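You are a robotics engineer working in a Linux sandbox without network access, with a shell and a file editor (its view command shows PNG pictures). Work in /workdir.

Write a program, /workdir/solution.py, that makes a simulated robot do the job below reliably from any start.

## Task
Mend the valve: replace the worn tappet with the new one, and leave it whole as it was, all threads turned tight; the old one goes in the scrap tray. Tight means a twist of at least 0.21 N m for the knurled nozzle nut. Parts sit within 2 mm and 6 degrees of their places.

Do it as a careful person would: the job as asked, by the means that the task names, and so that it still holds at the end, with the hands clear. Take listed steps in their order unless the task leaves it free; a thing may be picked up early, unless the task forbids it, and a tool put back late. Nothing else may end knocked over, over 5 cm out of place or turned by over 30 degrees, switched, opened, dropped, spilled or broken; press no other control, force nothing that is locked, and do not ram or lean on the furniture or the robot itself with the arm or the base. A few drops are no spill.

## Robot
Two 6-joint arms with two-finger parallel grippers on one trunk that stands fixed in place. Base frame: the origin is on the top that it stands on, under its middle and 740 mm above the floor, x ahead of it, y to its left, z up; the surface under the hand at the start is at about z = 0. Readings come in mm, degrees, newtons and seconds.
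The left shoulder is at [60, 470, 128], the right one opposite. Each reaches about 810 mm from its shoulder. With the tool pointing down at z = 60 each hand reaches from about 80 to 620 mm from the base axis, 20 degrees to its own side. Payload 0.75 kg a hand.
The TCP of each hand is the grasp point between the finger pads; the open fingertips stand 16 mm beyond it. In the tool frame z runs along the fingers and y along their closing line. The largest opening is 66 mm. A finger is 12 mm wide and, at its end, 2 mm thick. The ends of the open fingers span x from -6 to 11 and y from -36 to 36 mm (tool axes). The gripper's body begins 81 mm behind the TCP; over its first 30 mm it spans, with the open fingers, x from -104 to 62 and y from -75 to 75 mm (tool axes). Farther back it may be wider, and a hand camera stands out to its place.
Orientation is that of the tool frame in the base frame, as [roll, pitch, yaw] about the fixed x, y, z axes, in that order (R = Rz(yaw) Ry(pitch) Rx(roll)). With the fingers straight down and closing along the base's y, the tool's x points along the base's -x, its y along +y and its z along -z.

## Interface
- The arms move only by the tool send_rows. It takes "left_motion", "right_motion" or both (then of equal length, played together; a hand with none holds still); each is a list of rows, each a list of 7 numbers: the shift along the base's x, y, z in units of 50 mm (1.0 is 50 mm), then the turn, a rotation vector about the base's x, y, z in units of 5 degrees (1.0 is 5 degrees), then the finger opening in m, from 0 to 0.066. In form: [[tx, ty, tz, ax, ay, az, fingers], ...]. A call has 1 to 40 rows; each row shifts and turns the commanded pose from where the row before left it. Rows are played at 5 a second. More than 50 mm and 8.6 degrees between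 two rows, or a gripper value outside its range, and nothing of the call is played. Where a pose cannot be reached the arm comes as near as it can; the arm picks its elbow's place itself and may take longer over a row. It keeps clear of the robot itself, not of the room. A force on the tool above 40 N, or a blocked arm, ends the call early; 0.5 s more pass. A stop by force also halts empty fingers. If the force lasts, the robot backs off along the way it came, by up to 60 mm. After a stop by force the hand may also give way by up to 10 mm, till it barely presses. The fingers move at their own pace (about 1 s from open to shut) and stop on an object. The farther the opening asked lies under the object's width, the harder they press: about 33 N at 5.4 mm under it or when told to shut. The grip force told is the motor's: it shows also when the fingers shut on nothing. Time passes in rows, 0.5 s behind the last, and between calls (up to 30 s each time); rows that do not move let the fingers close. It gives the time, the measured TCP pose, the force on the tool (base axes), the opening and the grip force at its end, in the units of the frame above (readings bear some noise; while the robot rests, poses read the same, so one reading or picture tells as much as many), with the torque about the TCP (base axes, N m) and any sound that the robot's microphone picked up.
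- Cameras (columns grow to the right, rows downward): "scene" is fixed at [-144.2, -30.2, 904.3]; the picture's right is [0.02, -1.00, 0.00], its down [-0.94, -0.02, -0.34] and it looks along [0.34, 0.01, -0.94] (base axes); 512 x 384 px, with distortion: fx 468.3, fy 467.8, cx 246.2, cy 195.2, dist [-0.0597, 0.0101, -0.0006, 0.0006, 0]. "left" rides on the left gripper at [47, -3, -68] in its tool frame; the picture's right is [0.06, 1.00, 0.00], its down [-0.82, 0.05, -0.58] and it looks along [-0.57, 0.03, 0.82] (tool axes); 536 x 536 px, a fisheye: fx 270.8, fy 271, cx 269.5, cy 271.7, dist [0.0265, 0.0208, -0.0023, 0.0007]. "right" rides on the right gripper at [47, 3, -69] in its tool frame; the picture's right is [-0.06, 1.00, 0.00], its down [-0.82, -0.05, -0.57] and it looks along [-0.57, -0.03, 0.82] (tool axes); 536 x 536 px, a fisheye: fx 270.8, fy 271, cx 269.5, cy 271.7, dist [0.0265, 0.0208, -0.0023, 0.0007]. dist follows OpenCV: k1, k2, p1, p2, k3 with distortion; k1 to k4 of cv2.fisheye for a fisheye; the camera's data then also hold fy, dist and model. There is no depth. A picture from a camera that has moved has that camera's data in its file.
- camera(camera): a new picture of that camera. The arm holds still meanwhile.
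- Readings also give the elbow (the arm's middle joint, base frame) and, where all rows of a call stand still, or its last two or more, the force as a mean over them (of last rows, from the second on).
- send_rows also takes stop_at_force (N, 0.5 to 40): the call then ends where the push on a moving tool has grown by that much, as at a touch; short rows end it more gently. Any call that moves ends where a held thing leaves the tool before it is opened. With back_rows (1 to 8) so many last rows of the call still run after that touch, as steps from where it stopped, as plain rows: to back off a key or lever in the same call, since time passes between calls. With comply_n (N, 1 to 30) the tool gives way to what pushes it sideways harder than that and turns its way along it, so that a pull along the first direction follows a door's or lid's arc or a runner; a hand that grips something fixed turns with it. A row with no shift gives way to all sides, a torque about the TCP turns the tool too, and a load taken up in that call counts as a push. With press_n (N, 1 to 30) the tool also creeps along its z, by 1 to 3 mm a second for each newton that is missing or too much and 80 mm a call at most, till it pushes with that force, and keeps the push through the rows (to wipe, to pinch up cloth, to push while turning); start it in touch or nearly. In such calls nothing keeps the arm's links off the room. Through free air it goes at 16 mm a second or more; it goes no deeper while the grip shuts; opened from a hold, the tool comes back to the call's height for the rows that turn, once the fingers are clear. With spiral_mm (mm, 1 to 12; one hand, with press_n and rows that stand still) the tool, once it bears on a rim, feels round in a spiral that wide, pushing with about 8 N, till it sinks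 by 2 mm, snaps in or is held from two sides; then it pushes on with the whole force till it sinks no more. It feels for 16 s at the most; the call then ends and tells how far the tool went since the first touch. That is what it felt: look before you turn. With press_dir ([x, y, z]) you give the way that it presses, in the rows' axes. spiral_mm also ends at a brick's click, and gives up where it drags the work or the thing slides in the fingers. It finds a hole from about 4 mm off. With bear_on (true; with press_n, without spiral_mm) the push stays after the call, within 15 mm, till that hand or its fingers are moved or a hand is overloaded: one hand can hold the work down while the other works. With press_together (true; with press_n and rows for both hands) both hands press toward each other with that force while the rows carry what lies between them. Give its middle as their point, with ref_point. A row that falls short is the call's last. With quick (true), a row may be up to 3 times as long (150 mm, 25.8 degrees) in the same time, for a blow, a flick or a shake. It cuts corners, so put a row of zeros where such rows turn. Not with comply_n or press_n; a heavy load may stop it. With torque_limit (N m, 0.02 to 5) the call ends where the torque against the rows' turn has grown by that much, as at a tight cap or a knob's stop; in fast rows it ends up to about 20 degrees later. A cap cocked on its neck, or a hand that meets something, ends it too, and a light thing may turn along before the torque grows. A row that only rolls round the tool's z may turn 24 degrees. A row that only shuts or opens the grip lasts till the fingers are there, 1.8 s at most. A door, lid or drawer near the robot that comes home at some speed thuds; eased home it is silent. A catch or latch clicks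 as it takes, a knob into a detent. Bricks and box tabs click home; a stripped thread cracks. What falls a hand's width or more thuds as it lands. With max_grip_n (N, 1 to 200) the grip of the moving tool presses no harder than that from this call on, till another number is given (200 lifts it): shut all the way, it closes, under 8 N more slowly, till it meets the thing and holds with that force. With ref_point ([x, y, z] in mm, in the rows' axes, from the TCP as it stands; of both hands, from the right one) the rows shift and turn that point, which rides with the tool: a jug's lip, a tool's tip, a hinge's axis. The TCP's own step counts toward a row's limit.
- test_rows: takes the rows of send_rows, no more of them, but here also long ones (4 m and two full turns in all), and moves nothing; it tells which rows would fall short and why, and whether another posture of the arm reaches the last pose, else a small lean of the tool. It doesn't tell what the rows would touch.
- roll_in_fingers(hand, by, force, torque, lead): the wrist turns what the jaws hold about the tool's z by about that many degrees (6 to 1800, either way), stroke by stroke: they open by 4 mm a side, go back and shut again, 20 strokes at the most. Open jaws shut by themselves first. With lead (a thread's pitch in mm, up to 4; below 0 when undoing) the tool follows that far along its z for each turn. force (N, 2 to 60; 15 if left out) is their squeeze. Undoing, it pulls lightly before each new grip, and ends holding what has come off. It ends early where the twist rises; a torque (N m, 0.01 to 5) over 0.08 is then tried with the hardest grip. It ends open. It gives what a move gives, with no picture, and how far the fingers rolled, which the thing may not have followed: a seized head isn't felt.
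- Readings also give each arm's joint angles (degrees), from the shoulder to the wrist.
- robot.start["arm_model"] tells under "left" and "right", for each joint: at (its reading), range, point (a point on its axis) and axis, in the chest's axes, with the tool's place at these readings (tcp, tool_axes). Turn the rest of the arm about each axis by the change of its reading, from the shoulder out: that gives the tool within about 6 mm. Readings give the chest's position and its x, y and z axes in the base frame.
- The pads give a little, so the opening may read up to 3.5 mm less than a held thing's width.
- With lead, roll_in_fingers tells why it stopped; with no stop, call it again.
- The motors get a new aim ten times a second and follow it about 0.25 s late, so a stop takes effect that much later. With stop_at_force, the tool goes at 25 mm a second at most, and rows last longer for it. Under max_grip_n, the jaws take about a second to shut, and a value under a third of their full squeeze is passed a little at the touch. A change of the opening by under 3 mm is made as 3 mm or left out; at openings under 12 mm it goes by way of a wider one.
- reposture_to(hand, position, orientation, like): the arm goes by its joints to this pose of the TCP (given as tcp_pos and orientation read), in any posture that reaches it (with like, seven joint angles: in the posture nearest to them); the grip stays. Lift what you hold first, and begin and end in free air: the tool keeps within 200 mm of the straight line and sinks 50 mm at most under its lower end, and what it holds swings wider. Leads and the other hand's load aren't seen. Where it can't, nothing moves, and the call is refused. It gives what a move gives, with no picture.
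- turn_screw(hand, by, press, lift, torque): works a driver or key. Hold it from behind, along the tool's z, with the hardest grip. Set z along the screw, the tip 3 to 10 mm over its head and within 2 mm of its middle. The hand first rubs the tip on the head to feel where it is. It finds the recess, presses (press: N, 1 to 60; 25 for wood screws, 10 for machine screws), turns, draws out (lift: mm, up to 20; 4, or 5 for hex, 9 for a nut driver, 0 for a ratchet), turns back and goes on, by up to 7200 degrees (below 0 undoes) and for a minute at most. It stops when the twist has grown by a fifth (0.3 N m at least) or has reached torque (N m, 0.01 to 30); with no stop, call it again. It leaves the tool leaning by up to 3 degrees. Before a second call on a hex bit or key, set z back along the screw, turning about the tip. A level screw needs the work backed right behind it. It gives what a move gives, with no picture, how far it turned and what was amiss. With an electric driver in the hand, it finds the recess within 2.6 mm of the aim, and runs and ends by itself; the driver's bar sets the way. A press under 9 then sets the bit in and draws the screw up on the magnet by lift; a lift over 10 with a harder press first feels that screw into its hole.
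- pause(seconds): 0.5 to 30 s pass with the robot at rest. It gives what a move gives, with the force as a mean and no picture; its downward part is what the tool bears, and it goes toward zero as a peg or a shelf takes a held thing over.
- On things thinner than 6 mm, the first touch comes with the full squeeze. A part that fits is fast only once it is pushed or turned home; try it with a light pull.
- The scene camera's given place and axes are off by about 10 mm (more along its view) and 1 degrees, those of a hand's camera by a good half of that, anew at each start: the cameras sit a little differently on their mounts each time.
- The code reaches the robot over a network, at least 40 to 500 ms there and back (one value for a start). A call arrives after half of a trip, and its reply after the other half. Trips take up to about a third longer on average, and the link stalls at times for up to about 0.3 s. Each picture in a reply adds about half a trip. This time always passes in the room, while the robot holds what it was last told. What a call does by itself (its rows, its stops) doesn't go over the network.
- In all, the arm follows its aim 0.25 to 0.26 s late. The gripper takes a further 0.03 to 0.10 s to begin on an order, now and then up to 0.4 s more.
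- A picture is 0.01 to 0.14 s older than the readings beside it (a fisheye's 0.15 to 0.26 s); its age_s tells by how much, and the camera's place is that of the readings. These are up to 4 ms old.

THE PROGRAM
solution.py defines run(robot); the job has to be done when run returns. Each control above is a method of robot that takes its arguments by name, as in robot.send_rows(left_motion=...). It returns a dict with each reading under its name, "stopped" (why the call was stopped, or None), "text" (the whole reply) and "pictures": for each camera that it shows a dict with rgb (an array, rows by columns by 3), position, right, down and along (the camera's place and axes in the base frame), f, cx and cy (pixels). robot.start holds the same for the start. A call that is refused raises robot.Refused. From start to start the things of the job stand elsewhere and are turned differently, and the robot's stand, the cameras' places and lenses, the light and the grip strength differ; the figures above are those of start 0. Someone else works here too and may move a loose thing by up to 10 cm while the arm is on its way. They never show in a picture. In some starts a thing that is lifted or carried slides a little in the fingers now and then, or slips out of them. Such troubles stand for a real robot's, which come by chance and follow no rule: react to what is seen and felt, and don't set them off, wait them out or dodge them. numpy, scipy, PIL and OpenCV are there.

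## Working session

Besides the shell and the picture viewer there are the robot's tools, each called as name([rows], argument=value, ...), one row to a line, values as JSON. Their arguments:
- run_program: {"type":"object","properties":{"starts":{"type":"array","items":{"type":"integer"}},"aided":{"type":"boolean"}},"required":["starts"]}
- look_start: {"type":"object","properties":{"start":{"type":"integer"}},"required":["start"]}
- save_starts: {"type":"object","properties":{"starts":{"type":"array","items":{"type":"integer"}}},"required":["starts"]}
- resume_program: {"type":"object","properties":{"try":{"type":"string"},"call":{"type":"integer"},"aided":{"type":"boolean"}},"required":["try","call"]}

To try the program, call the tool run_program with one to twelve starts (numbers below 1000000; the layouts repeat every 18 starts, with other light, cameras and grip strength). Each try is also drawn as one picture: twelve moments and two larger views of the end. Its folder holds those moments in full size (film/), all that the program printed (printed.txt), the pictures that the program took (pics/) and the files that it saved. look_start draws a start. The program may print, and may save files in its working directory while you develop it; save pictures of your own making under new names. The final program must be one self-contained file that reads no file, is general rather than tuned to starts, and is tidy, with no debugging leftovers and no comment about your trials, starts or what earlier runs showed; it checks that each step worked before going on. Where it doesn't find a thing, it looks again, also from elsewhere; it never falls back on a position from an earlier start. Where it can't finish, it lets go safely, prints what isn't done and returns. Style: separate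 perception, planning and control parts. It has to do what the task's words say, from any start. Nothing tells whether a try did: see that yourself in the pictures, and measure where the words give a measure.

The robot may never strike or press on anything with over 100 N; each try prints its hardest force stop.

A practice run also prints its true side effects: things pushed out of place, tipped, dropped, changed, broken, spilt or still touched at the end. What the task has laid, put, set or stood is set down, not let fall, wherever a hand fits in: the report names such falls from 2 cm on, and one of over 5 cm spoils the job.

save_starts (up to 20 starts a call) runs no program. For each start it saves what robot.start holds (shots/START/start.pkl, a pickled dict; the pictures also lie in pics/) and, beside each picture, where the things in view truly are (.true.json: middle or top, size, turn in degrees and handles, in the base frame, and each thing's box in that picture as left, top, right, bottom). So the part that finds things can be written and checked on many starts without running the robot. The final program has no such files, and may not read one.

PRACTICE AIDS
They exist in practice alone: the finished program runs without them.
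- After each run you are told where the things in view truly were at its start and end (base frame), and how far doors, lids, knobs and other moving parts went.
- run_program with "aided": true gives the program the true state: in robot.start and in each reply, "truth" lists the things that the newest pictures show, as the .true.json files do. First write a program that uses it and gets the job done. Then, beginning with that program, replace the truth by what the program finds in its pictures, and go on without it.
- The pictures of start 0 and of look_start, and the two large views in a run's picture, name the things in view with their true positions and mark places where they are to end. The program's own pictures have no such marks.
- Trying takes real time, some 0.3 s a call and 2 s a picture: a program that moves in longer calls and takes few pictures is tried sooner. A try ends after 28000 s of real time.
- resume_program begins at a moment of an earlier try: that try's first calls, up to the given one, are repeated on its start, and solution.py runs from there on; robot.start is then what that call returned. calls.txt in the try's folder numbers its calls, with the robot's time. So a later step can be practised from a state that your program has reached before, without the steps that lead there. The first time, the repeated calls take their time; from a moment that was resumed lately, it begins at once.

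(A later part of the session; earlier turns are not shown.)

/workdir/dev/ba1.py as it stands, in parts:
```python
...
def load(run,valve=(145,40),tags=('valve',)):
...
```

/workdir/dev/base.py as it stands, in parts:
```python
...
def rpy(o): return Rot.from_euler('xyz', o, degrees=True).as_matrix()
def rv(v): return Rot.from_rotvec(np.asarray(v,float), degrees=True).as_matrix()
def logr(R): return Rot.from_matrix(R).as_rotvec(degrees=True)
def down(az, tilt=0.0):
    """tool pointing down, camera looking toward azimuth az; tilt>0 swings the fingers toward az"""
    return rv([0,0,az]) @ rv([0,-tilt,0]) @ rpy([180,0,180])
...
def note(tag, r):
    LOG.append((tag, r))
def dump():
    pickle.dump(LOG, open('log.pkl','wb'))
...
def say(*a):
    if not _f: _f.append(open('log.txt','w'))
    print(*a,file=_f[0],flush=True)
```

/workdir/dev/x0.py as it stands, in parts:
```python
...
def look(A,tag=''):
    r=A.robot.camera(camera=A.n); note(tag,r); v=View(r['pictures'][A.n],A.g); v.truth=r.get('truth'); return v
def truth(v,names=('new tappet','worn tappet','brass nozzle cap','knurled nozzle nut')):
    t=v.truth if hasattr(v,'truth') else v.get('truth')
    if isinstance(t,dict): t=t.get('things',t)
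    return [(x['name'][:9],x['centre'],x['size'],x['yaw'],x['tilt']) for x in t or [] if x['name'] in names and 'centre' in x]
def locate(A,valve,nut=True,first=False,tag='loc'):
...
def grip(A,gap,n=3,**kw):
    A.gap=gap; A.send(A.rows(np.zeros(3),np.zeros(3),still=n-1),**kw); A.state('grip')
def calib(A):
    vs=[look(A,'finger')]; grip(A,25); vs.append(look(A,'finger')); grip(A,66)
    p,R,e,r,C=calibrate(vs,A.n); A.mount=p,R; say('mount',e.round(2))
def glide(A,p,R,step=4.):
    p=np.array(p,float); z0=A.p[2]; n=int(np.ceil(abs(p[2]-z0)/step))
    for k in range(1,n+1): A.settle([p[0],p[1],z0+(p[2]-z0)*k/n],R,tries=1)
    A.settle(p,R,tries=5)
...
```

```bash
cd /workdir; cat dev/vis0.py dev/x0.py dev/e6.py dev/e7.py
```

```text
import numpy as np, cv2, pickle
from scipy.ndimage import map_coordinates
from geo import *
MOUNT={'left':(np.array([47.03,-2.81,-68.36]),rv([-28.08,-26.45,83.63])),'right':(np.array([47.02,2.8,-68.84]),rv([-26.88,-28.52,90.2]))}
def sample(img,uv): return map_coordinates(img,[uv[...,1],uv[...,0]],order=1,mode='nearest')
def table_colour(rgb):
    px=rgb[20:300:3,60:480:3].reshape(-1,3).astype(float); s=px.sum(1)
    a=(px[:,2]-px[:,0])/(s+1); b=(px[:,1]-px[:,0])/(s+1)
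    ok=(s>120)&(a>.02)&(a<.25)&(b>.02)&(b<.14)&(px.max(1)<250)
    m=np.array([np.median(a[ok]),np.median(b[ok])])
    for r in (.04,.025,.015):
        k=ok&(np.hypot(a-m[0],b-m[1])<r); m=np.array([a[k].mean(),b[k].mean()])
    return px[k].mean(0)
class View:
    def __init__(s,c,gap=66):
        s.c=c; s.rgb=c['rgb']; s.gap=gap
        s.table=table_colour(s.rgb)
        n=cv2.GaussianBlur(s.rgb.astype(np.float32),(0,0),.7)/s.table.astype(np.float32)
        s.n=n; lum=n.mean(2); blue=n[...,2]-n[...,0]
        s.ch={'blue':blue,'warm':-blue,'yellow':(n[...,0]+n[...,1])/2-n[...,2],'dark':-lum,'light':lum}
def find_edges(img,uv,n,reach):
    s=np.arange(-reach-2,reach+2.01,0.5)
    t=np.stack([-n[:,1],n[:,0]],-1)
    prof=sum(sample(img,uv[:,None]+s[None,:,None]*n[:,None]+k*t[:,None]) for k in(-1,0,1))/3
    g=prof[:,:-4]-prof[:,4:]; s=s[2:-2]
    w=np.exp(-0.5*(s/reach)**2)*(np.abs(s)<=reach)
    i=np.clip(np.argmax(g*w,1),2,len(s)-3); k=np.arange(len(i))
    for _ in range(2):
        i=np.clip(i+(g[k,i+1]>g[k,i])*1-(g[k,i-1]>np.maximum(g[k,i],g[k,i+1]))*1,2,len(s)-3)
    a,b,c=g[k,i-2],g[k,i],g[k,i+2]
    off=s[i]+np.clip(0.5*(a-c)/np.minimum(a-2*b+c,-1e-9),-1,1)
    return off,np.where((b>=a)&(b>=c),b,0)
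def line(a,b,out,n,ch,tag,t0=.06,t1=.94):
    a,b=np.array(a,float),np.array(b,float); t=np.linspace(t0,t1,n)[:,None]
    return (a+t*(b-a),np.tile((b-a)/np.linalg.norm(b-a),(n,1)),np.tile(np.array(out,float),(n,1)),[ch]*n,[tag]*n)
def arc(c,r,z,a0,a1,n,ch,tag,sign=1):
    a=np.linspace(a0,a1,n); o=np.stack([np.cos(a),np.sin(a),0*a],-1)
    return (np.array([c[0],c[1],z])+r*o,np.stack([-o[:,1],o[:,0],0*a],-1),o*sign,[ch]*n,[tag]*n)
def join(parts): return [np.concatenate([np.asarray(p[i]) for p in parts]) for i in range(5)]
def hidden(P,eye,solids):
    d=eye-P; out=np.zeros(len(P),bool); d=np.where(np.abs(d)<1e-6,1e-6,d)
    for lo,hi,rnd in solids:
        lo,hi=np.array(lo,float),np.array(hi,float)
        ta,tb=(lo-P)/d,(hi-P)/d; t0,t1=np.minimum(ta,tb),np.maximum(ta,tb)
        if rnd:
            q=P[:,:2]-(lo+hi)[:2]/2; a=(d[:,:2]**2).sum(1); b=(q*d[:,:2]).sum(1); disc=b*b-a*((q*q).sum(1)-((hi-lo)[0]/2)**2)
            w=np.sqrt(np.maximum(disc,0)); t0[:,0]=t0[:,1]=np.where(disc>0,(-b-w)/a,9); t1[:,0]=t1[:,1]=(-b+w)/a
        a,b=t0.max(1),t1.min(1); out|=(a<b)&(a>0.0)&(a<1)
    return out
def normals(c,P,T,O,p,R):
    uv=proj(c,P,p,R); d=proj(c,P+.05*T,p,R)-uv; d/=np.linalg.norm(d,axis=1)[:,None]
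    n=np.stack([-d[:,1],d[:,0]],-1); n*=np.sign(((proj(c,P+.05*O,p,R)-uv)*n).sum(1))[:,None]
    return uv,n
FING=np.array([[-2.2,0,16],[7.6,0,16],[-25.5,6.4,-48.5],[7.6,2,16],[18.8,26.7,-40.5],[-19.8,7.85,-62.5],[-19.8,7.85,-68.5]])
def finger_edges(g):
    parts=[]
    for sd in (1,-1):
        V=(FING+[0,g/2,0])*[1,sd,1]
        parts+=[line(V[0],V[1],[0,-sd,.3],4,'dark','tip',.2,.8),line(V[2],V[0],[-.3,-sd,0],16,'dark','far',.08,.97),line(V[3],V[4],[1,0,1],12,'dark','near',.05,.7),line(V[5],V[6],[-.3,-sd,0],4,'dark','root',0,1)]
    return join(parts)
def finger_mask(c,g,p,R):
    m=np.zeros((536,536),np.uint8)
    for sd in (1,-1):
        V=(FING+[0,g/2,0])*[1,sd,1]; V=np.array([V[6]+[0,0,-30],V[2],V[0],V[1],V[3],V[4]+[8,0,0],V[4]+[8,sd*40,0],V[4]+[-10,sd*60,-50]])
        Q=np.concatenate([np.linspace(a,b,8) for a,b in zip(V[:-1],V[1:])])
        cv2.fillPoly(m,[np.round(proj(c,Q,p,R)).astype(np.int32)],1)
    m=cv2.dilate(m,np.ones((7,7),np.uint8))
    y,x=np.mgrid[:536,:536]; m[(np.hypot(x-c['cx'],y-c['cy'])>295)|(x<5)|(y<5)|(x>530)|(y>530)]=1
    return m
FLOOR={'blue':.08,'warm':.04,'yellow':.1,'dark':.08,'light':.08}
def measure(v,E,p,R,reach,keep=None):
    P,T,O,ch,tag=E; uv,n=normals(v.c,P,T,O,p,R); off=np.zeros(len(P)); ok=np.zeros(len(P),bool)
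    for k in set(ch):
        m=ch==k; off[m],st=find_edges(v.ch[k],uv[m],n[m],reach); ok[m]=st>FLOOR[k]
    if keep is not None: ok&=keep(P,uv)
    return uv+off[:,None]*n,n,ok
def fit_pose(views,model,p0,R0,sig,reaches,keep=None,e=None,piv=None):
    e=np.zeros(6) if e is None else e.copy()
    pose=lambda e:(p0+e[:3] if piv is None else piv+e[:3]+rv(e[3:])@(p0-piv),rv(e[3:])@R0)
    for reach in reaches:
        p,R=pose(e); D=[]
        for v in views:
            E=model(v,p); q,n,ok=measure(v,E,p,R,reach,keep and (lambda P,uv:keep(v,P,uv,p))); D.append((v,E[0][ok],q[ok],n[ok]))
        f=lambda e:np.concatenate([((proj(v.c,P,*pose(e))-q)*n).sum(1) for v,P,q,n in D])
        for _ in range(3):
            r=f(e); J=np.stack([(f(e+d*.01)-r)/.01 for d in np.eye(6)],1); sc=max(.4,reach/4)
            w=1/(1+(r/sc)**2)/sc**2/4
            H=J.T@(J*w[:,None])+np.diag(1/sig**2); e=e-np.linalg.solve(H,J.T@(w*r)+e/sig**2)
    r=f(e)
    return (*pose(e),e,r,np.linalg.inv(H))
def calibrate(views,hand):
    p0,R0=MOUNT[hand]; best=(-1e9,None); v=views[0]; P,T,O,_,_=finger_edges(v.gap)
    _,n=normals(v.c,P,T,O,p0,R0)
    G=np.stack(np.meshgrid(np.arange(-14,14.1,1),np.arange(-12,12.1,1),np.arange(-14,14.1,2)),-1).reshape(-1,3)
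    uv=proj(v.c,P[None,::2]-G[:,None],p0,R0); n=n[::2]; im=v.ch['light']
    a,b=sample(im,uv+2.5*n),sample(im,uv-2.5*n); sc=(np.clip(a-b,0,.3)*(b<.5)).sum(1)
    e=np.r_[G[np.argmax(sc)],0,0,0]
    return fit_pose(views,lambda v,p:finger_edges(v.gap),p0,R0,np.array([5,5,5,.5,.5,.5]),(6,4,3,2,2),lambda v,P,uv,p:(uv.min(1)>6)&(uv.max(1)<529),e)
G0=dict(pa=40.4,pb=63.5,pz=10.3,li=-27.3,lo=-39.,ly=34.8,ba=17.6,bb=17.6,bz=81.,nr=16.4,n0=84.8,n1=112.,hr=6.5,ji=19.,jz=46.3,ka=24.,kb=45.,kz=34.,ky=200.,kx=-10.)
def cyl_outline(c,r,z0,z1,eye,ch,tag,n=(14,5,10)):
    d=eye[:2]-c; D=np.linalg.norm(d); az=np.arctan2(d[1],d[0]); h=np.arccos(min(r/D,1)); parts=[arc(c,r,z1,az+h,az+2*np.pi-h,n[0],ch,tag+'top')]
    for sd in (1,-1):
        o=np.array([np.cos(az+sd*h),np.sin(az+sd*h),0]); b=np.r_[c,0]+r*o
        parts.append(line(b+[0,0,z0],b+[0,0,z1],o,n[1],ch,tag+'side',.15,.85))
    parts.append(arc(c,r,z0,az-h*.9,az+h*.9,n[2],ch,tag+'bot'))
    return parts
def fixture_edges(g,eye,nut=True,block=False):
    parts=[]; pa,pb,pz=g['pa'],g['pb'],g['pz']
    for s in (1,-1):
        out=s*eye[0]>pa; z=0 if out else pz
        parts.append(line([s*pa,-pb,z],[s*pa,pb,z],[s,0,-3*out],20,'warm','plateX'+'ob'[int(out)]))
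        out=s*eye[1]>pb; z=0 if out else pz
        parts.append(line([-pa,s*pb,z],[pa,s*pb,z],[0,s,-3*out],14,'warm','plateY'+'ob'[int(out)]))
        parts.append(line([g['li'],s*g['ly'],pz],[g['lo'],s*g['ly'],pz],[0,s,0],3,'yellow','labE',.25,.75))
    for x,s in ((g['li'],1),(g['lo'],-1)): parts.append(line([x,-g['ly'],pz],[x,g['ly'],pz],[s,0,0],12,'yellow','lab%d'%s))
    h=np.array([g['ba'],g['bb']]); bz=g['bz']
    for sx in (1,-1):
        for sy in (1,-1):
            if (sx*eye[0]>h[0])!=(sy*eye[1]>h[1]): parts.append(line([sx*h[0],sy*h[1],50],[sx*h[0],sy*h[1],bz],[sx,sy,0],5,'dark','bodyV'))
        if sx*eye[0]<h[0]: parts.append(line([sx*h[0],-h[1],bz],[sx*h[0],h[1],bz],[sx,0,0],8,'dark','bodyT'))
        if sx*eye[1]<h[1]: parts.append(line([-h[0],sx*h[1],bz],[h[0],sx*h[1],bz],[0,sx,0],8,'dark','bodyT'))
        if sx*eye[1]>g['ji']+5: parts.append(line([-14,sx*g['ji'],g['jz']],[14,sx*g['ji'],g['jz']],[0,sx,0],6,'dark','jaw'))
    if nut: parts+=cyl_outline(np.zeros(2),g['nr'],g['n0'],g['n1'],eye,'blue','nut',(22,5,10))
    if block:
        c=np.array([g['kx'],g['ky']]); a,b=g['ka'],g['kb']
        for s in (1,-1):
            if s*(eye[0]-c[0])<a: parts.append(line([c[0]+s*a,c[1]-b,g['kz']],[c[0]+s*a,c[1]+b,g['kz']],[s,0,0],10,'light','block'))
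            if s*(eye[1]-c[1])<b: parts.append(line([c[0]-a,c[1]+s*b,g['kz']],[c[0]+a,c[1]+s*b,g['kz']],[0,s,0],8,'light','block'))
    return join(parts)
SOL=[([-18.5,-18.5,10],[18.5,18.5,81],0),([-22,-34,10],[22,-18,49],0),([-22,18,10],[22,34,49],0),([17,-6,58],[38,6,74],0),([-6,-41,22],[6,41,36],0)]
NUT=[([-17.5,-17.5,83],[17.5,17.5,113],1),([-6,-6,100],[6,6,124],1)]
def visible(v,P,uv,eye,nut=True):
    i=np.clip(np.round(uv).astype(int),0,535)
    return (v.mask[i[:,1],i[:,0]]==0)&~hidden(P,eye,SOL+(NUT if nut else []))
def blob(m,near):
    n,lab,st,cen=cv2.connectedComponentsWithStats(m.astype(np.uint8))
    k=[i for i in range(1,n) if st[i,4]>60]
    return cen[min(k,key=lambda i:np.linalg.norm(cen[i]-near)/st[i,4]**.3)]
def look(A,tag=''):
    r=A.robot.camera(camera=A.n); note(tag,r); v=View(r['pictures'][A.n],A.g); v.truth=r.get('truth'); return v
def truth(v,names=('new tappet','worn tappet','brass nozzle cap','knurled nozzle nut')):
    t=v.truth if hasattr(v,'truth') else v.get('truth')
    if isinstance(t,dict): t=t.get('things',t)
    return [(x['name'][:9],x['centre'],x['size'],x['yaw'],x['tilt']) for x in t or [] if x['name'] in names and 'centre' in x]
def locate(A,valve,nut=True,first=False,tag='loc'):
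    v=look(A,tag); mp,mR=A.mount; pt=A.p-[*valve,0]; Rt=A.R
    p0,R0=pt+Rt@mp,Rt@mR; v.mask=finger_mask(v.c,v.gap,mp,mR); e=None; sig=np.array([3,3,3,1,1,1.]); reaches=(6,4,3,2,2)
    if first:
        P=np.array([[0,0,100.],[-32,0,10]]); pred=proj(v.c,P,p0,R0)
        ob=np.array([blob(v.ch['blue']>.3,pred[0]),blob(v.ch['yellow']>.45,pred[1])])
        from scipy.optimize import least_squares
        sig=np.array([8,8,8,3,3,3.]); reaches=(10,8)+reaches
        e=least_squares(lambda e:np.r_[(proj(v.c,P,pt+e[:3]+rv(e[3:])@(p0-pt),rv(e[3:])@R0)-ob).ravel()/3,e/sig],np.zeros(6)).x
    p,R,e,r,C=fit_pose([v],lambda v,p:fixture_edges(G0,p,nut=nut),p0,R0,sig,reaches,lambda v,P,uv,eye:visible(v,P,uv,eye,nut),e,pt)
    A.dp=A.dp+e[:3]; A.dR=rv(e[3:])@A.dR
    say('locate',e.round(2),len(r),np.median(np.abs(r)).round(2),'dp',A.dp.round(2),logr(A.dR).round(2),truth(v)); return v
def grip(A,gap,n=3,**kw):
    A.gap=gap; A.send(A.rows(np.zeros(3),np.zeros(3),still=n-1),**kw); A.state('grip')
def calib(A):
    vs=[look(A,'finger')]; grip(A,25); vs.append(look(A,'finger')); grip(A,66)
    p,R,e,r,C=calibrate(vs,A.n); A.mount=p,R; say('mount',e.round(2))
def glide(A,p,R,step=4.):
    p=np.array(p,float); z0=A.p[2]; n=int(np.ceil(abs(p[2]-z0)/step))
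    for k in range(1,n+1): A.settle([p[0],p[1],z0+(p[2]-z0)*k/n],R,tries=1)
    A.settle(p,R,tries=5)
def keep(**kw): pickle.dump(kw,open('state.pkl','wb'))
def twist(A,deg,dz=0,rate=12,**kw):
    n=int(np.ceil(abs(deg)/rate)); ax=-A.rR[:,2]
    r=A.send([[0,0,dz/n/50,*[float(x) for x in ax*deg/n/5],A.gap/1000]]*n,**kw); return r
def run(robot):
    np.set_printoptions(suppress=True,linewidth=200)
    L=Arm2(robot,'left'); V=np.array([145.,40]); R=down(-30)
    note('start',robot.start)
    try:
        L.move([200,200,290]); L.move([145,100,200],R); calib(L)
        L.move([145,40,170],R); locate(L,V,first=True)
        L.settle([*V,148],R); locate(L,V)
        grip(L,45); glide(L,[*V,108],R,step=8); L.state('at nut'); locate(L,V)
        for i in range(20):
            L.settle([*V,108+i*.4],R); L.state('at nut')
            grip(L,0,n=2)
            r=twist(L,110,.5); L.state('turned')
            z=L.p[2]; L.send(L.rows([0,0,10],np.zeros(3),step=5)); L.state('pull'); say(truth(r))
            if L.p[2]-z>3: break
            L.send(L.rows([0,0,-7],np.zeros(3))); grip(L,43,n=1)
            twist(L,-110,rate=22); L.state('back')
        v=look(L,'off'); keep(dp=L.dp,dR=L.dR,mount=L.mount)
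        glide(L,[*V,150],down(80),step=10); v=look(L,'off'); say(truth(v))
    finally: dump()
def run(robot):
    np.set_printoptions(suppress=True,linewidth=200)
    L=Arm(robot,'left')
    r=robot.test_rows(left_motion=[[0,0,0.2,0,0,0,.066]]); say(r)
    r=robot.test_rows(left_motion=[[-5,-3,-3,0,0,0,.066],[0,-10,0,0,0,0,.066]]); say(r['text'])
    L.goto([200,200,290],tag='up')
    o=Rot.from_matrix(down(-30)).as_euler('xyz',degrees=True).tolist()
    r=robot.reposture_to(hand='left',position=[145,100,200],orientation=o); say(r['text'][:900]); L.take(r); L.cp=np.array([145,100,200.]); L.cR=down(-30)
    for az in (-30,20,80,20,-30,-80,-30): L.goto([145,40,170],down(az),tag='az')
    for x in (95,80):
      for az in range(-170,100,20):
        rows=L.rows(np.array([x,40,108])-L.cp,logr(down(az)@L.cR.T),step=1000,turn=1000)
        r=robot.test_rows(left_motion=[[float(v) for v in rows[0]]]); say(x,az,r['text'][:200])
    dump()
```

View /workdir/start0/pics/000_scene.png

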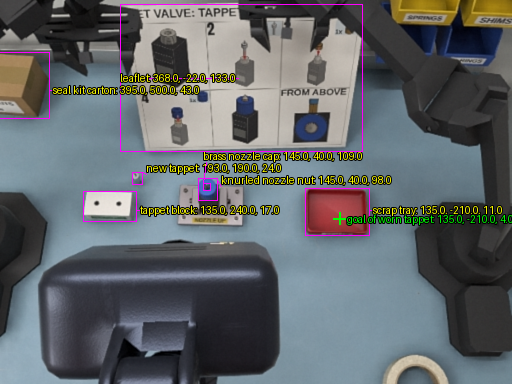

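```bash
cd /workdir; ls runs/008_start0 runs/008_start0/pics runs/008_start0/film; cat runs/008_start0/log.txt | cut -c1-260; cat runs/008_start0/calls.txt | head -80; cat shots/0/pics/000_scene.true.json | head -120
```

```text
runs/008_start0:
calls.txt
film
film.png
log.pkl
log.txt
pics
printed.txt
solution.py
state.pkl

runs/008_start0/film:
00_0s.png
01_6s.png
02_11s.png
03_17s.png
04_22s.png
05_27s.png
06_33s.png
07_39s.png
08_44s.png
09_50s.png
10_56s.png
11_56s.png

runs/008_start0/pics:
000_left.json
000_left.png
000_right.json
000_right.png
000_scene.json
000_scene.png
003_left.json
003_left.png
006_left.json
006_left.png
009_left.json
009_left.png
022_left.json
022_left.png
037_left.json
037_left.png
051_left.json
051_left.png
063_left.json
063_left.png
grip t=5.7 p [144.1 103.7 193.3] tilt [-0.11  0.99] az -30.4 F [-0.1  3.1 -0.9] T [0.12 0.08 0.03] gap 24.5 gf 0.2 {}
grip t=8.0 p [143.9 103.4 193.3] tilt [-0.11  0.99] az -30.4 F [-0.8  3.1 -0.7] T [ 0.13 -0.05  0.  ] gap 66.0 gf 0.1 {}
mount [ 4.66  2.7  -7.05 -0.29  0.01 -0.45]
locate [0.22 4.78 2.35 0.14 3.12 1.6 ] 147 0.2 dp [0.22 4.78 2.35] [0.14 3.12 1.6 ] [('new tappe', [193.0, 190.0, 24.0], [15.0, 15.0, 48.0], 178.0, 0), ('brass noz', [145.0, 40.0, 109.0], [21.0, 21.0, 30.0], -90.0, 0), ('knurled n', [145.0, 40.0, 98.0], [33.0,
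locate [ 0.24  0.57 -0.57  0.14  0.15  0.18] 142 0.18 dp [0.46 5.34 1.78] [0.27 3.27 1.79] [('new tappe', [193.0, 190.0, 24.0], [15.0, 15.0, 48.0], 178.0, 0), ('brass noz', [145.0, 40.0, 109.0], [21.0, 21.0, 30.0], -90.0, 0), ('knurled n', [145.0, 40.0, 98.0],
grip t=21.9 p [144.8  41.5 148.1] tilt [0.   0.32] az -29.6 F [-0.8  4.3 -2.4] T [-0.12 -0.08  0.01] gap 44.9 gf 0.1 {}
at nut t=32.2 p [144.2  40.8 108.9] tilt [0.16 0.78] az -29.9 F [-0.7  0.8 -2.8] T [-0.13 -0.09  0.  ] gap 44.9 gf 0.0 {}
locate [-0.1  -0.09  0.08  0.03 -0.09  0.2 ] 118 0.37 dp [0.36 5.25 1.86] [0.3  3.18 1.99] [('new tappe', [193.0, 190.0, 24.0], [15.0, 15.0, 48.0], 178.0, 0), ('brass noz', [145.0, 40.0, 109.0], [21.0, 21.0, 30.0], -90.0, 0), ('knurled n', [145.0, 40.0, 98.0],
at nut t=39.2 p [145.3  39.8 108.7] tilt [0.01 0.59] az -30.0 F [ 0.6 -1.4 -3.3] T [-0.04  0.04 -0.01] gap 44.9 gf 0.1 {}
grip t=40.5 p [145.4  39.8 109.1] tilt [0.01 0.6 ] az -29.9 F [ 2.3 -2.9 -3.3] T [0.   0.02 0.01] gap 32.0 gf 32.6 {}
turned t=43.3 p [144.7  39.4 110.9] tilt [1.88 4.1 ] az 79.6 F [ -0.9   3.1 -10.3] T [-0.2   0.04 -0.07] gap 32.0 gf 33.2 {}
pull t=44.4 p [145.2  40.4 114.5] tilt [1.75 4.76] az 80.1 F [ -0.6   4.4 -23.5] T [-0.21  0.08 -0.01] gap 32.0 gf 32.7 {}
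[('new tappe', [193.0, 190.0, 24.0], [15.0, 15.0, 48.0], 178.0, 0), ('brass noz', [145.0, 40.0, 109.0], [21.0, 21.0, 30.0], -90.0, 0), ('knurled n', [145.0, 40.0, 98.0], [33.0, 33.0, 28.0], 18.0, 0)]
STOPPED stopped in row 2 (left hand): the force on the tool passed its limit at 53 N (the readings are from after the stop); the commanded pose is now the measured one
STOPPED stopped in row 2 (left hand): the force on the tool passed its limit at 56 N (the readings are from after the stop); the commanded pose is now the measured one
STOPPED stopped in row 2 (left hand): the force on the tool passed its limit at 47 N (the readings are from after the stop); the commanded pose is now the measured one
STOPPED stopped in row 2 (left hand): the force on the tool passed its limit at 50 N (the readings are from after the stop); the commanded pose is now the measured one
STOPPED stopped in row 2 (left hand): the force on the tool passed its limit at 50 N (the readings are from after the stop); the commanded pose is now the measured one
STOPPED stopped in row 2 (left hand): the force on the tool passed its limit at 50 N (the readings are from after the stop); the commanded pose is now the measured one
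STOPPED stopped in row 2 (left hand): the force on the tool passed its limit at 48 N (the readings are from after the stop); the commanded pose is now the measured one
[('new tappe', [193.0, 190.0, 24.0], [15.0, 15.0, 48.0], 178.0, 0), ('brass noz', [145.0, 40.0, 109.0], [21.0, 21.0, 30.0], -90.0, 0), ('knurled n', [145.0, 40.0, 98.0], [33.0, 33.0, 28.0], 18.0, 0)]
1 1.4 s send_rows
2 3.7 s send_rows
3 3.9 s camera
4 5.7 s send_rows
5 5.9 s camera
6 8.0 s send_rows
7 9.5 s send_rows
8 9.7 s camera
9 11.2 s send_rows
10 12.2 s send_rows
11 13.2 s send_rows
12 14.1 s send_rows
13 15.0 s send_rows
14 16.0 s send_rows
15 16.9 s send_rows
16 17.9 s send_rows
17 18.8 s send_rows
18 19.9 s send_rows
19 20.1 s camera
20 21.9 s send_rows
21 22.9 s send_rows
22 23.8 s send_rows
23 24.7 s send_rows
24 25.6 s send_rows
25 26.6 s send_rows
26 27.5 s send_rows
27 28.4 s send_rows
28 29.4 s send_rows
29 30.3 s send_rows
30 31.2 s send_rows
31 32.2 s send_rows
32 32.4 s camera
33 33.4 s send_rows
34 34.4 s send_rows
35 35.3 s send_rows
36 36.4 s send_rows
37 37.4 s send_rows
38 38.3 s send_rows
39 39.2 s send_rows
40 40.5 s send_rows
41 43.3 s send_rows
42 44.4 s send_rows
43 44.6 s camera
44 45.6 s send_rows
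45 46.5 s send_rows
46 47.7 s send_rows
47 49.1 s send_rows
48 50.4 s send_rows
49 51.8 s send_rows
50 53.2 s send_rows
51 54.6 s send_rows
52 56.0 s send_rows
53 56.2 s camera
{"time_s": 0.0, "things": [{"name": "new tappet", "centre": [193.0, 190.0, 24.0], "size": [15.0, 15.0, 48.0], "yaw": 178.0, "tilt": 0, "foot_top_z": [0.0, 48.0], "box": [132, 172, 142, 184]}, {"name": "brass nozzle cap", "centre": [145.0, 40.0, 109.0], "size": [21.0, 21.0, 30.0], "yaw": -90.0, "tilt": 0, "foot_top_z": [94.0, 124.0], "box": [203, 183, 210, 190]}, {"name": "knurled nozzle nut", "centre": [145.0, 40.0, 98.0], "size": [33.0, 33.0, 28.0], "yaw": -90.0, "tilt": 0, "foot_top_z": [84.0, 112.0], "box": [198, 178, 217, 200]}, {"name": "scrap tray", "top": [135.0, -210.0, 4.0], "size": [114.0, 84.0], "yaw": -90.0}, {"name": "leaflet", "centre": [368.0, -22.0, 133.0], "size": [420.0, 193.0, 265.0], "yaw": -87.0, "tilt": 0, "foot_top_z": [0.0, 265.0], "box": [120, 4, 362, 151]}, {"name": "tappet block", "centre": [135.0, 240.0, 17.0], "size": [90.0, 48.0, 34.0], "yaw": -90.0, "tilt": 0, "foot_top_z": [0.0, 34.0], "box": [83, 191, 136, 221]}, {"name": "scrap tray", "centre": [135.0, -210.0, 11.0], "size": [120.0, 90.0, 22.0], "yaw": -90.0, "tilt": 0, "foot_top_z": [0.0, 22.0], "box": [305, 188, 369, 235]}, {"name": "seal kit carton", "centre": [395.0, 500.0, 43.0], "size": [150.0, 100.0, 85.0], "yaw": -94.0, "tilt": 0, "foot_top_z": [0.0, 85.0], "box": [-23, 52, 49, 118]}]}
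```

```bash
cd /workdir; python3 - <<'E'
import pickle,numpy as np
s=pickle.load(open('shots/0/start.pkl','rb'))
print(s.keys())
for h in('left','right'):
    print(s['arm_model'][h]['range'])
L=pickle.load(open('runs/009_start0/log.pkl','rb'))
print(L[1][1]['text'])
E
cat runs/009_start0/log.txt | cut -c1-330 | head -14
```

```text
dict_keys(['stopped', 'text', 't', 'left_tcp_pos', 'left_orientation', 'left_ft_force', 'left_wrist_torque', 'left_finger_gap', 'left_finger_force', 'left_joint angles', 'left_elbow', 'right_tcp_pos', 'right_orientation', 'right_ft_force', 'right_wrist_torque', 'right_finger_gap', 'right_finger_force', 'right_joint angles', 'right_elbow', 'chest position', 'chest axes', 'pictures', 'arm_model'])
[[-175.0, 175.0], [-104.0, 70.0], [0.0, 0.0], [2.0, 178.0], [-175.0, 175.0], [-105.0, 126.0], [-175.0, 175.0]]
[[-175.0, 175.0], [-104.0, 70.0], [0.0, 0.0], [2.0, 178.0], [-175.0, 175.0], [-105.0, 126.0], [-175.0, 175.0]]
t: 4.4
left_tcp_pos: [145.6, 44.5, 163.8]
left_orientation: [179.1, -0.9, 150.2]
left_ft_force: [-0.9, 6.6, -1.5]
left_wrist_torque: [0.16, 0.0, -0.03]
left_finger_gap: 66.0
left_finger_force: 0.0
left_joint angles: [78.6, 16.1, 0.0, 80.8, 0.1, 84.4, 48.8]
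left_elbow: [87.9, 332.1, 400.0]
right_tcp_pos: [342.4, -85.9, 260.7]
right_orientation: [-179.3, -0.6, -179.6]
right_ft_force: [2.9, 4.9, 4.1]
right_wrist_torque: [-0.04, 0.1, 0.03]
right_finger_gap: 66.0
right_finger_force: 0.1
right_joint angles: [53.7, 28.7, 0.0, 42.2, 0.1, 110.1, 53.3]
right_elbow: [176.0, -312.0, 363.0]
left joints allow a turn about the tool's z of: [220.0, -120.0]
chest position: [0.1, -0.1, 127.9]
chest axes: [[1.0, 0.0, 0.0], [0.0, 1.0, 0.0], [0.0, 0.0, 1.0]]
{'stopped': None, 'text': 'every row is in reach', 'every row is in reach': '', 'truth': [{'name': 'new tappet', 'centre': [193.0, 190.0, 24.0], 'size': [15.0, 15.0, 48.0], 'yaw': 178.0, 'tilt': 0, 'foot_top_z': [0.0, 48.0]}, {'name': 'brass nozzle cap', 'centre': [145.0, 40.0, 109.0], 'size': [21.0, 21.0, 30.0], 'yaw': -90.0, '
left hand would fall short: row 2 (row 2: the arm would meet the robot's body; short by 473.0 mm and 0.0 degrees; no clear posture reaches the last pose from here)
up t=1.9 cmd [200. 200. 290.] err [ 2.7 -2.8 -0.1] rot [-0.1 -0.1 -0.1] F [2.5, -5.7, 2.7] T [-0.13, -0.11, -0.02] gap 66.0 q [62.2, -8.3, 0.0, 87.6, 0.2, 101.4, 62.1] pics []
t: 3.1
left_tcp_pos: [144.8, 101.0, 198.8]
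left_orientation: [179.7, -0.3, 150.4]
left_ft_force: [-0.6, -0.5, 2.4]
left_wrist_torque: [0.15, -0.02, -0.03]
left_finger_gap: 66.0
left_finger_force: 0.1
left_joint angles: [77.0, 4.2, 0.0, 90.5, 0.1, 85.8, 47.4]
left_elbow: [78.1, 391.1, 422.9]
right_tcp_pos: [342.4, -85.9, 260.8]
right_orientation: [-179.3, -0.6, -179.6]
```

```bash
cd /workdir; cat > dev/ctl1.py <<'E'
import itertools
class Kin:
    def __init__(s,start,hand):
        m=start['arm_model'][hand]; use=[0,1,3,4,5,6]; ch=np.array(start['chest position'])
        s.q0=np.array(m['at'])[use]; s.pt=np.array(m['point'])[use]+ch; s.ax=np.array(m['axis'])[use]; s.ax/=np.linalg.norm(s.ax,axis=1)[:,None]
        s.tcp=np.array(m['tcp'])+ch; u,_,vt=np.linalg.svd(np.array(m['tool_axes']).T); s.R0=u@vt
    def fk(s,q):
        R=np.eye(3); t=np.zeros(3); A=[];P=[]
        for a,p,d in zip(s.ax,s.pt,q-s.q0):
            A.append(R@a); P.append(R@p+t); Q=rv(a*d); t=R@(p-Q@p)+t; R=R@Q
        p=R@s.tcp+t; A=np.array(A); J=np.vstack([np.cross(A,p-np.array(P)).T*np.pi/180,A.T])
        return p,R@s.R0,J
    def ik(s,p,R,q):
        q=np.array(q,float)
        for _ in range(40):
            a,b,J=s.fk(q); d=np.linalg.solve(J,np.r_[p-a,logr(R@b.T)]); q=q+d/max(1,np.abs(d).max()/20)
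            if np.abs(d).max()<1e-3: break
        return q
PLAY=np.array([.2,.6,.4,.17,.11,.1]); BIAS=np.array([0,0,.45,0,0,0])
MASKS=[np.array(m) for m in itertools.product((False,True),repeat=6) if any(m)]
JITTER=np.array([.07,.12,.12,.07,.07,.1])
def extra(r):
    return {k:v for k,v in r.items() if not k.startswith(('left','right','chest')) and k not in('text','t','truth','pictures','arm_model') and v is not None}
STEPS=[]
class Hand:
    def __init__(s,robot,name,st=None):
        s.robot=robot; s.n=name; s.gap=66.; s.kin=Kin(st or robot.start,name)
        s.dp=np.zeros(3); s.dR=np.eye(3); s.take(robot.start); s.cp,s.cR=s.rp.copy(),s.rR.copy()
        s.lag={1:BIAS+PLAY,-1:BIAS-PLAY}
    def __getstate__(s): return {k:v for k,v in s.__dict__.items() if k not in('robot','r')}
    def take(s,r):
        s.r=r; s.rp=np.array(r[s.n+'_tcp_pos'],float); s.rR=rpy(r[s.n+'_orientation'])
        s.q=s.kin.ik(s.rp,s.rR,np.array(r[s.n+'_joint angles'])[[0,1,3,4,5,6]])
        s.F=np.array(r[s.n+'_ft_force']); s.T=np.array(r[s.n+'_wrist_torque']); s.g=r[s.n+'_finger_gap']
    @property
    def p(s): return s.rp+s.dp
    @property
    def R(s): return s.dR@s.rR
    @property
    def qc(s): return s.kin.ik(s.cp,s.cR,s.q)
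    def jump(s,p,R):
        s.cp,s.cR=np.array(p,float)-s.dp,s.dR.T@R
        r=s.robot.reposture_to(hand=s.n,position=s.cp.tolist(),orientation=Rot.from_matrix(s.cR).as_euler('xyz',degrees=True).tolist()); s.take(r); note('jump',r)
    def rows(s,dp=(0,0,0),dr=(0,0,0),step=25.,turn=6.,still=0):
        n=int(max(1,np.ceil(max(np.linalg.norm(dp)/step,np.linalg.norm(dr)/turn))))
        return [[float(x) for x in np.r_[np.array(dp)/n/50,np.array(dr)/n/5,s.gap/1000]] for _ in range(n)]+[[0,0,0,0,0,0,s.gap/1000]]*still
    def send(s,rows,tag='',**kw):
        for i in range(0,len(rows),40):
            r=s.robot.send_rows(**{s.n+'_motion':rows[i:i+40]},**kw); s.take(r); note(tag,r)
            for w in rows[i:i+40]: s.cp=s.cp+50*np.array(w[:3]); s.cR=rv(5*np.array(w[3:6]))@s.cR
            if r['stopped']:
                say('STOPPED',r['stopped']); s.cp,s.cR=s.rp.copy(),s.rR.copy(); break
        return r
    def state(s,tag=''):
        say(f"{tag} t={s.r['t']} p {s.p.round(1)} tilt {(np.degrees(s.R[:2,2])).round(1)} az {np.degrees(np.arctan2(-s.R[1,0],-s.R[0,0])):.0f} lag {(s.cp-s.rp).round(1)} F {s.F} T {s.T} gap {s.g} {s.r[s.n+'_finger_force']}", extra(s.r) or '')
    def step(s,dq,push=0,step=25.,turn=6.,learn=True,**kw):
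        q=s.q; mid=(s.lag[1]+s.lag[-1])/2; sl=s.qc-q
        want=np.where(dq>0,s.lag[1],np.where(dq<0,s.lag[-1],(mid+np.clip(sl,s.lag[-1],s.lag[1]))/2))
        b,B,_=s.kin.fk(q+dq+want+push)
        r=s.send(s.rows(b-s.cp,logr(B@s.cR.T),step,turn),**kw)
        moved=s.q-q; STEPS.append((s.n,q,sl,dq,moved,s.qc-s.q))
        return moved
    def move(s,p,R=None,**kw):
        R=s.R if R is None else R
        dq=s.kin.ik(np.array(p)-s.dp,s.dR.T@R,s.q)-s.q
        s.step(np.where(np.abs(dq)>.08,dq,0),**kw)
    def settle(s,p,R,tol=(.5,.5,.8,.6,.6,1.5),tip=(0,0,0),tries=6):
        tol=np.array(tol); tip=np.array(tip,float); stuck=np.zeros(6); p=np.array(p,float)
        for k in range(tries):
            err=np.r_[p-s.p-s.R@tip,logr(R@s.R.T)]
            if np.all(np.abs(err)<tol): break
            if np.abs(err[:3]).max()>15 or np.abs(err[3:]).max()>5:
                s.move(p-R@tip,R); continue
            J=s.kin.fk(s.q)[2]; J[:3]+=np.cross(J[3:].T,s.R@tip).T*np.pi/180
            A=J/tol[:,None]; b=err/tol; best=None
            for mask in MASKS:
                x=np.zeros(6); x[mask]=np.linalg.lstsq(A[:,mask],b,rcond=None)[0]
                cost=((A@x-b)**2).sum()+((A[:,mask]*JITTER[mask])**2).sum()
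                if best is None or cost<best[0]: best=cost,x
            dq=best[1]
            moved=s.step(dq,np.where(stuck*dq>0,stuck,0))
            stuck=np.where((dq!=0)&(moved/np.where(dq!=0,dq,1)<.3),np.sign(dq)*PLAY*.3,0)
        return k
    def twist(s,deg,dz=0,rate=12,**kw):
        n=int(np.ceil(abs(deg)/rate)); ax=-s.cR[:,2]
        return s.send([[0,0,dz/n/50,*[float(x) for x in ax*deg/n/5],s.gap/1000]]*n,**kw)
E
cat > dev/b.sh <<'E'
cat dev/base.py dev/geo.py dev/vis0.py dev/ctl1.py dev/x0.py "$@" | grep -v '^from geo' > solution.py
E
cat > dev/e8.py <<'E'
def nutz(r): return [(x['centre'],x['yaw'],x['tilt']) for x in r['truth'] if x['name'].startswith('knurl')]
def run(robot):
    np.set_printoptions(suppress=True,linewidth=200)
    L=Hand(robot,'left'); V=np.array([145.,40]); R=down(-60)
    note('start',robot.start)
    try:
        L.move([200,200,290]); L.jump([145,100,200],R); calib(L)
        L.move([145,40,170],R); locate(L,V,first=True)
        L.settle([*V,148],R); locate(L,V)
        grip(L,45); glide(L,[*V,108],R,step=10); L.state('at nut'); locate(L,V)
        z=108
        for i in range(14):
            L.settle([*V,z],R,tol=(1,1,1,1,1,3)); L.state('at nut')
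            grip(L,0,n=2)
            r=L.twist(140,.5); L.state('turned'); say(nutz(r))
            z0=L.p[2]; r=L.send(L.rows([0,0,9],step=4.5)); L.state('pull'); say(nutz(r))
            if nutz(r)[0][0][2]>z0-8+2 and L.F[2]>-8: break
            z=nutz(r)[0][0][2]+10
            L.send(L.rows([0,0,-7])); grip(L,43,n=1)
            L.twist(-140,rate=22)
        v=look(L,'off')
        glide(L,[*V,165],down(80),step=10); v=look(L,'off'); say(truth(v))
    finally: dump(); pickle.dump((L,STEPS),open('state.pkl','wb'))
E
sed -i 's/pickle.dump((L,STEPS)/pickle.dump((L.__getstate__(),STEPS)/' dev/e8.py
sh dev/b.sh dev/e8.py
```

```text
(no output)
```

run_program(starts=[0], aided=true)

```text
start 0: the program crashed; ended at 203 s after 168 calls; force stops 0; side effects: valve nut is still touched; picture: runs/010_start0/film.png
truly, at the start (base frame, mm): new tappet middle [193.0, 190.0, 24.0], turned 178.0 degrees; brass nozzle cap middle [145.0, 40.0, 109.0], turned -90.0 degrees; knurled nozzle nut middle [145.0, 40.0, 98.0], turned -90.0 degrees; scrap tray top [135.0, -210.0, 4.0], turned -90.0 degrees; leaflet middle [368.0, -22.0, 133.0], turned -87.0 degrees; tappet block middle [135.0, 240.0, 17.0], turned -90.0 degrees; scrap tray middle [135.0, -210.0, 11.0], turned -90.0 degrees; seal kit carton middle [395.0, 500.0, 43.0], turned -94.0 degrees
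truly, at the end (base frame, mm): new tappet middle [193.0, 190.0, 24.0], turned 178.0 degrees; brass nozzle cap middle [145.0, 49.0, 147.0], turned -92.0 degrees; knurled nozzle nut middle [145.0, 47.0, 149.0], turned -3.0 degrees; worn tappet middle [145.0, 41.0, 90.0], turned -89.0 degrees; scrap tray top [135.0, -210.0, 4.0], turned -90.0 degrees; leaflet middle [368.0, -22.0, 133.0], turned -87.0 degrees; tappet block middle [135.0, 240.0, 17.0], turned -90.0 degrees; scrap tray middle [135.0, -210.0, 11.0], turned -90.0 degrees
Traceback (most recent call last):
  File "solution.py", line 343, in run
    finally: dump(); pickle.dump((L.__getstate__(),STEPS),open('state.pkl','wb'))
                     ~~~~~~~~~~~^^^^^^^^^^^^^^^^^^^^^^^^^^^^^^^^^^^^^^^^^^^^^^^^^
_pickle.PicklingError: Can't pickle <class '<run_path>.Kin'>: import of module '<run_path>' failed
```

```bash
cd /workdir; cut -c1-175 runs/010_start0/log.txt | grep -v '^grip\|^at nut'; ls runs/010_start0/pics | grep png
```

```text
mount [ 4.7   2.74 -7.06 -0.29 -0.02 -0.42]
locate [0.02 4.61 1.96 0.24 3.15 1.87] 140 0.24 dp [0.02 4.61 1.96] [0.24 3.15 1.87] [('new tappe', [193.0, 190.0, 24.0], [15.0, 15.0, 48.0], 178.0, 0), ('brass noz', [145.0, 
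locate [ 0.08  0.97 -0.1   0.04 -0.01  0.05] 140 0.21 dp [0.1  5.58 1.86] [0.28 3.14 1.93] [('new tappe', [193.0, 190.0, 24.0], [15.0, 15.0, 48.0], 178.0, 0), ('brass noz', [1
locate [-0.07 -0.38  0.53 -0.06 -0.03  0.27] 121 0.28 dp [0.03 5.2  2.4 ] [0.21 3.11 2.19] [('new tappe', [193.0, 190.0, 24.0], [15.0, 15.0, 48.0], 178.0, 0), ('brass noz', [1
turned t=35.8 p [144.2  38.2 102. ] tilt [-0.1 -0.5] az 79 lag [ 0.6  2.9 10.9] F [  2.4 -11.9   0.4] T [ 0.08  0.08 -0.04] gap 32.0 33.3 
[([145.0, 40.0, 98.0], 49.0, 0)]
pull t=36.9 p [144.3  39.6 103.3] tilt [-0.2  0. ] az 79 lag [ 0.5  1.5 18.6] F [  1.   -9.2 -11.2] T [-0.31 -0.04 -0.01] gap 32.0 32.8 
[([145.0, 40.0, 98.0], 49.0, 0)]
turned t=51.3 p [143.9  36.1 104.8] tilt [-0.4 -0. ] az 80 lag [1.1 4.3 5.7] F [ 0.6 -9.3 -0.1] T [-0.02  0.11 -0.05] gap 30.9 32.7 
[([145.0, 40.0, 99.0], -174.0, 0)]
pull t=52.5 p [144.3  38.1 106.2] tilt [-0.6  0.6] az 80 lag [ 0.7  2.3 13.3] F [  1.3  -8.3 -14.3] T [-0.33 -0.08  0.  ] gap 30.9 33.0 
[([145.0, 40.0, 99.0], -173.0, 0)]
turned t=66.8 p [143.4  35.8 104.4] tilt [-0.1 -0.2] az 79 lag [2.2 4.9 7.2] F [ 0.8 -7.6  0.3] T [-0.42  0.01 -0.07] gap 30.9 32.9 
[([145.0, 40.0, 99.0], -34.0, 0)]
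pull t=67.9 p [143.4  35.7 104.4] tilt [-0.2  0.3] az 79 lag [ 2.2  5.  16.2] F [  2.  -13.6 -14.7] T [-0.43 -0.05 -0.08] gap 30.9 33.4 
[([145.0, 40.0, 100.0], -34.0, 0)]
turned t=82.5 p [144.2  37.4 102.3] tilt [-0.1 -0.4] az 79 lag [ 0.8  3.4 11.6] F [  2.6 -12.   -0.6] T [-0.08  0.02 -0.02] gap 31.3 32.7 
[([145.0, 40.0, 100.0], 104.0, 0)]
pull t=83.6 p [144.5  39.7 104.3] tilt [-0.2  0.4] az 80 lag [ 0.5  1.1 18.6] F [  2.2  -7.5 -15.8] T [-0.3  -0.13  0.05] gap 30.9 33.3 
[([145.0, 40.0, 100.0], 98.0, 0)]
turned t=98.5 p [144.2  38.7 102.8] tilt [-0.4 -0.3] az 79 lag [-0.   2.  11.1] F [ 2.  -9.1  0.1] T [ 0.05  0.15 -0.06] gap 31.3 33.3 
[([145.0, 40.0, 101.0], -123.0, 0)]
pull t=99.6 p [144.5  40.  103.1] tilt [-0.6  0.1] az 79 lag [-0.3  0.7 19.8] F [  2.3  -8.7 -11.7] T [-0.31  0.05 -0.05] gap 30.9 33.0 
[([145.0, 40.0, 101.0], -118.0, 0)]
turned t=113.9 p [143.5  36.2 101.8] tilt [-0.5 -0.7] az 79 lag [ 1.7  3.8 16.1] F [  1.9  -9.5 -10.2] T [-0.27  0.03 -0.06] gap 30.9 33.1 
[([145.0, 40.0, 101.0], 19.0, 0)]
pull t=115.0 p [144.1  36.7 105.6] tilt [-0.6 -0. ] az 79 lag [ 1.1  3.3 21.3] F [  2.1 -12.2 -19.7] T [-0.44 -0.02 -0.06] gap 31.3 33.0 
[([145.0, 40.0, 101.0], 20.0, 0)]
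turned t=129.4 p [144.1  38.7  99.7] tilt [-0.2 -0.7] az 79 lag [ 0.8  2.3 16.5] F [  2.6 -14.    0.4] T [-0.02  0.02 -0.01] gap 30.9 33.0 
[([145.0, 40.0, 102.0], 158.0, 0)]
pull t=130.6 p [144.6  40.1 101.7] tilt [-0.3 -0.1] az 79 lag [ 0.3  0.9 23.5] F [  1.8  -9.9 -15.9] T [-0.29 -0.09  0.04] gap 30.9 32.6 
[([145.0, 40.0, 102.0], 157.0, 0)]
turned t=145.1 p [143.7  37.  103. ] tilt [-0.2 -0.5] az 79 lag [ 0.9  2.9 15.9] F [ 2.5 -9.5 -4.7] T [-0.14  0.12 -0.04] gap 30.9 32.9 
[([145.0, 40.0, 102.0], -63.0, 0)]
pull t=146.2 p [144.3  38.9 105.7] tilt [-0.3  0.2] az 79 lag [ 0.3  1.  22.2] F [  2.1  -8.  -15.9] T [-0.31  0.05 -0.04] gap 30.9 33.1 
[([145.0, 40.0, 102.0], -58.0, 0)]
turned t=160.5 p [143.6  36.4 102.6] tilt [-0.1 -0.7] az 79 lag [ 0.8  3.5 16.3] F [  1.7 -11.6  -5.8] T [-0.11  0.11 -0.04] gap 31.3 33.0 
[([145.0, 40.0, 103.0], 80.0, 0)]
pull t=161.6 p [143.8  36.8 105.5] tilt [-0.2 -0.3] az 79 lag [ 0.6  3.1 22.4] F [  1.7 -12.6 -21. ] T [-0.42  0.01 -0.03] gap 31.3 32.5 
[([145.0, 40.0, 103.0], 80.0, 0)]
turned t=175.9 p [144.   36.9 103.9] tilt [-0.1 -0.6] az 79 lag [ 0.9  3.2 16. ] F [  2.3 -12.6  -2.2] T [ 0.02 -0.02 -0.01] gap 30.9 32.5 
[([145.0, 40.0, 104.0], -143.0, 0)]
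pull t=177.1 p [144.4  38.9 105.7] tilt [-0.2  0. ] az 80 lag [ 0.5  1.2 23.2] F [  1.2  -9.4 -15.9] T [-0.28 -0.08  0.01] gap 30.9 33.1 
[([145.0, 40.0, 104.0], -143.0, 0)]
turned t=191.3 p [143.2  37.7 104.4] tilt [-0.5 -0.1] az 79 lag [ 1.2  2.3 16.5] F [ 1.1 -9.3 -2.7] T [-0.18 -0.01 -0.07] gap 30.9 32.8 
[([144.0, 41.0, 106.0], -4.0, 1)]
pull t=192.5 p [143.1  39.6 108.3] tilt [-0.6  0.4] az 80 lag [ 1.3  0.4 21.6] F [ 1.8 -8.8 -7.6] T [-0.17 -0.07 -0.01] gap 30.9 32.9 
[([144.0, 43.0, 110.0], -3.0, 1)]
[('new tappe', [193.0, 190.0, 24.0], [15.0, 15.0, 48.0], 178.0, 0), ('brass noz', [145.0, 49.0, 147.0], [21.0, 21.0, 30.0], -92.0, 13), ('knurled n', [145.0, 47.0, 149.0], [33
000_left.png
000_right.png
000_scene.png
003_left.png
006_left.png
009_left.png
017_left.png
030_left.png
186_left.png
199_left.png
```

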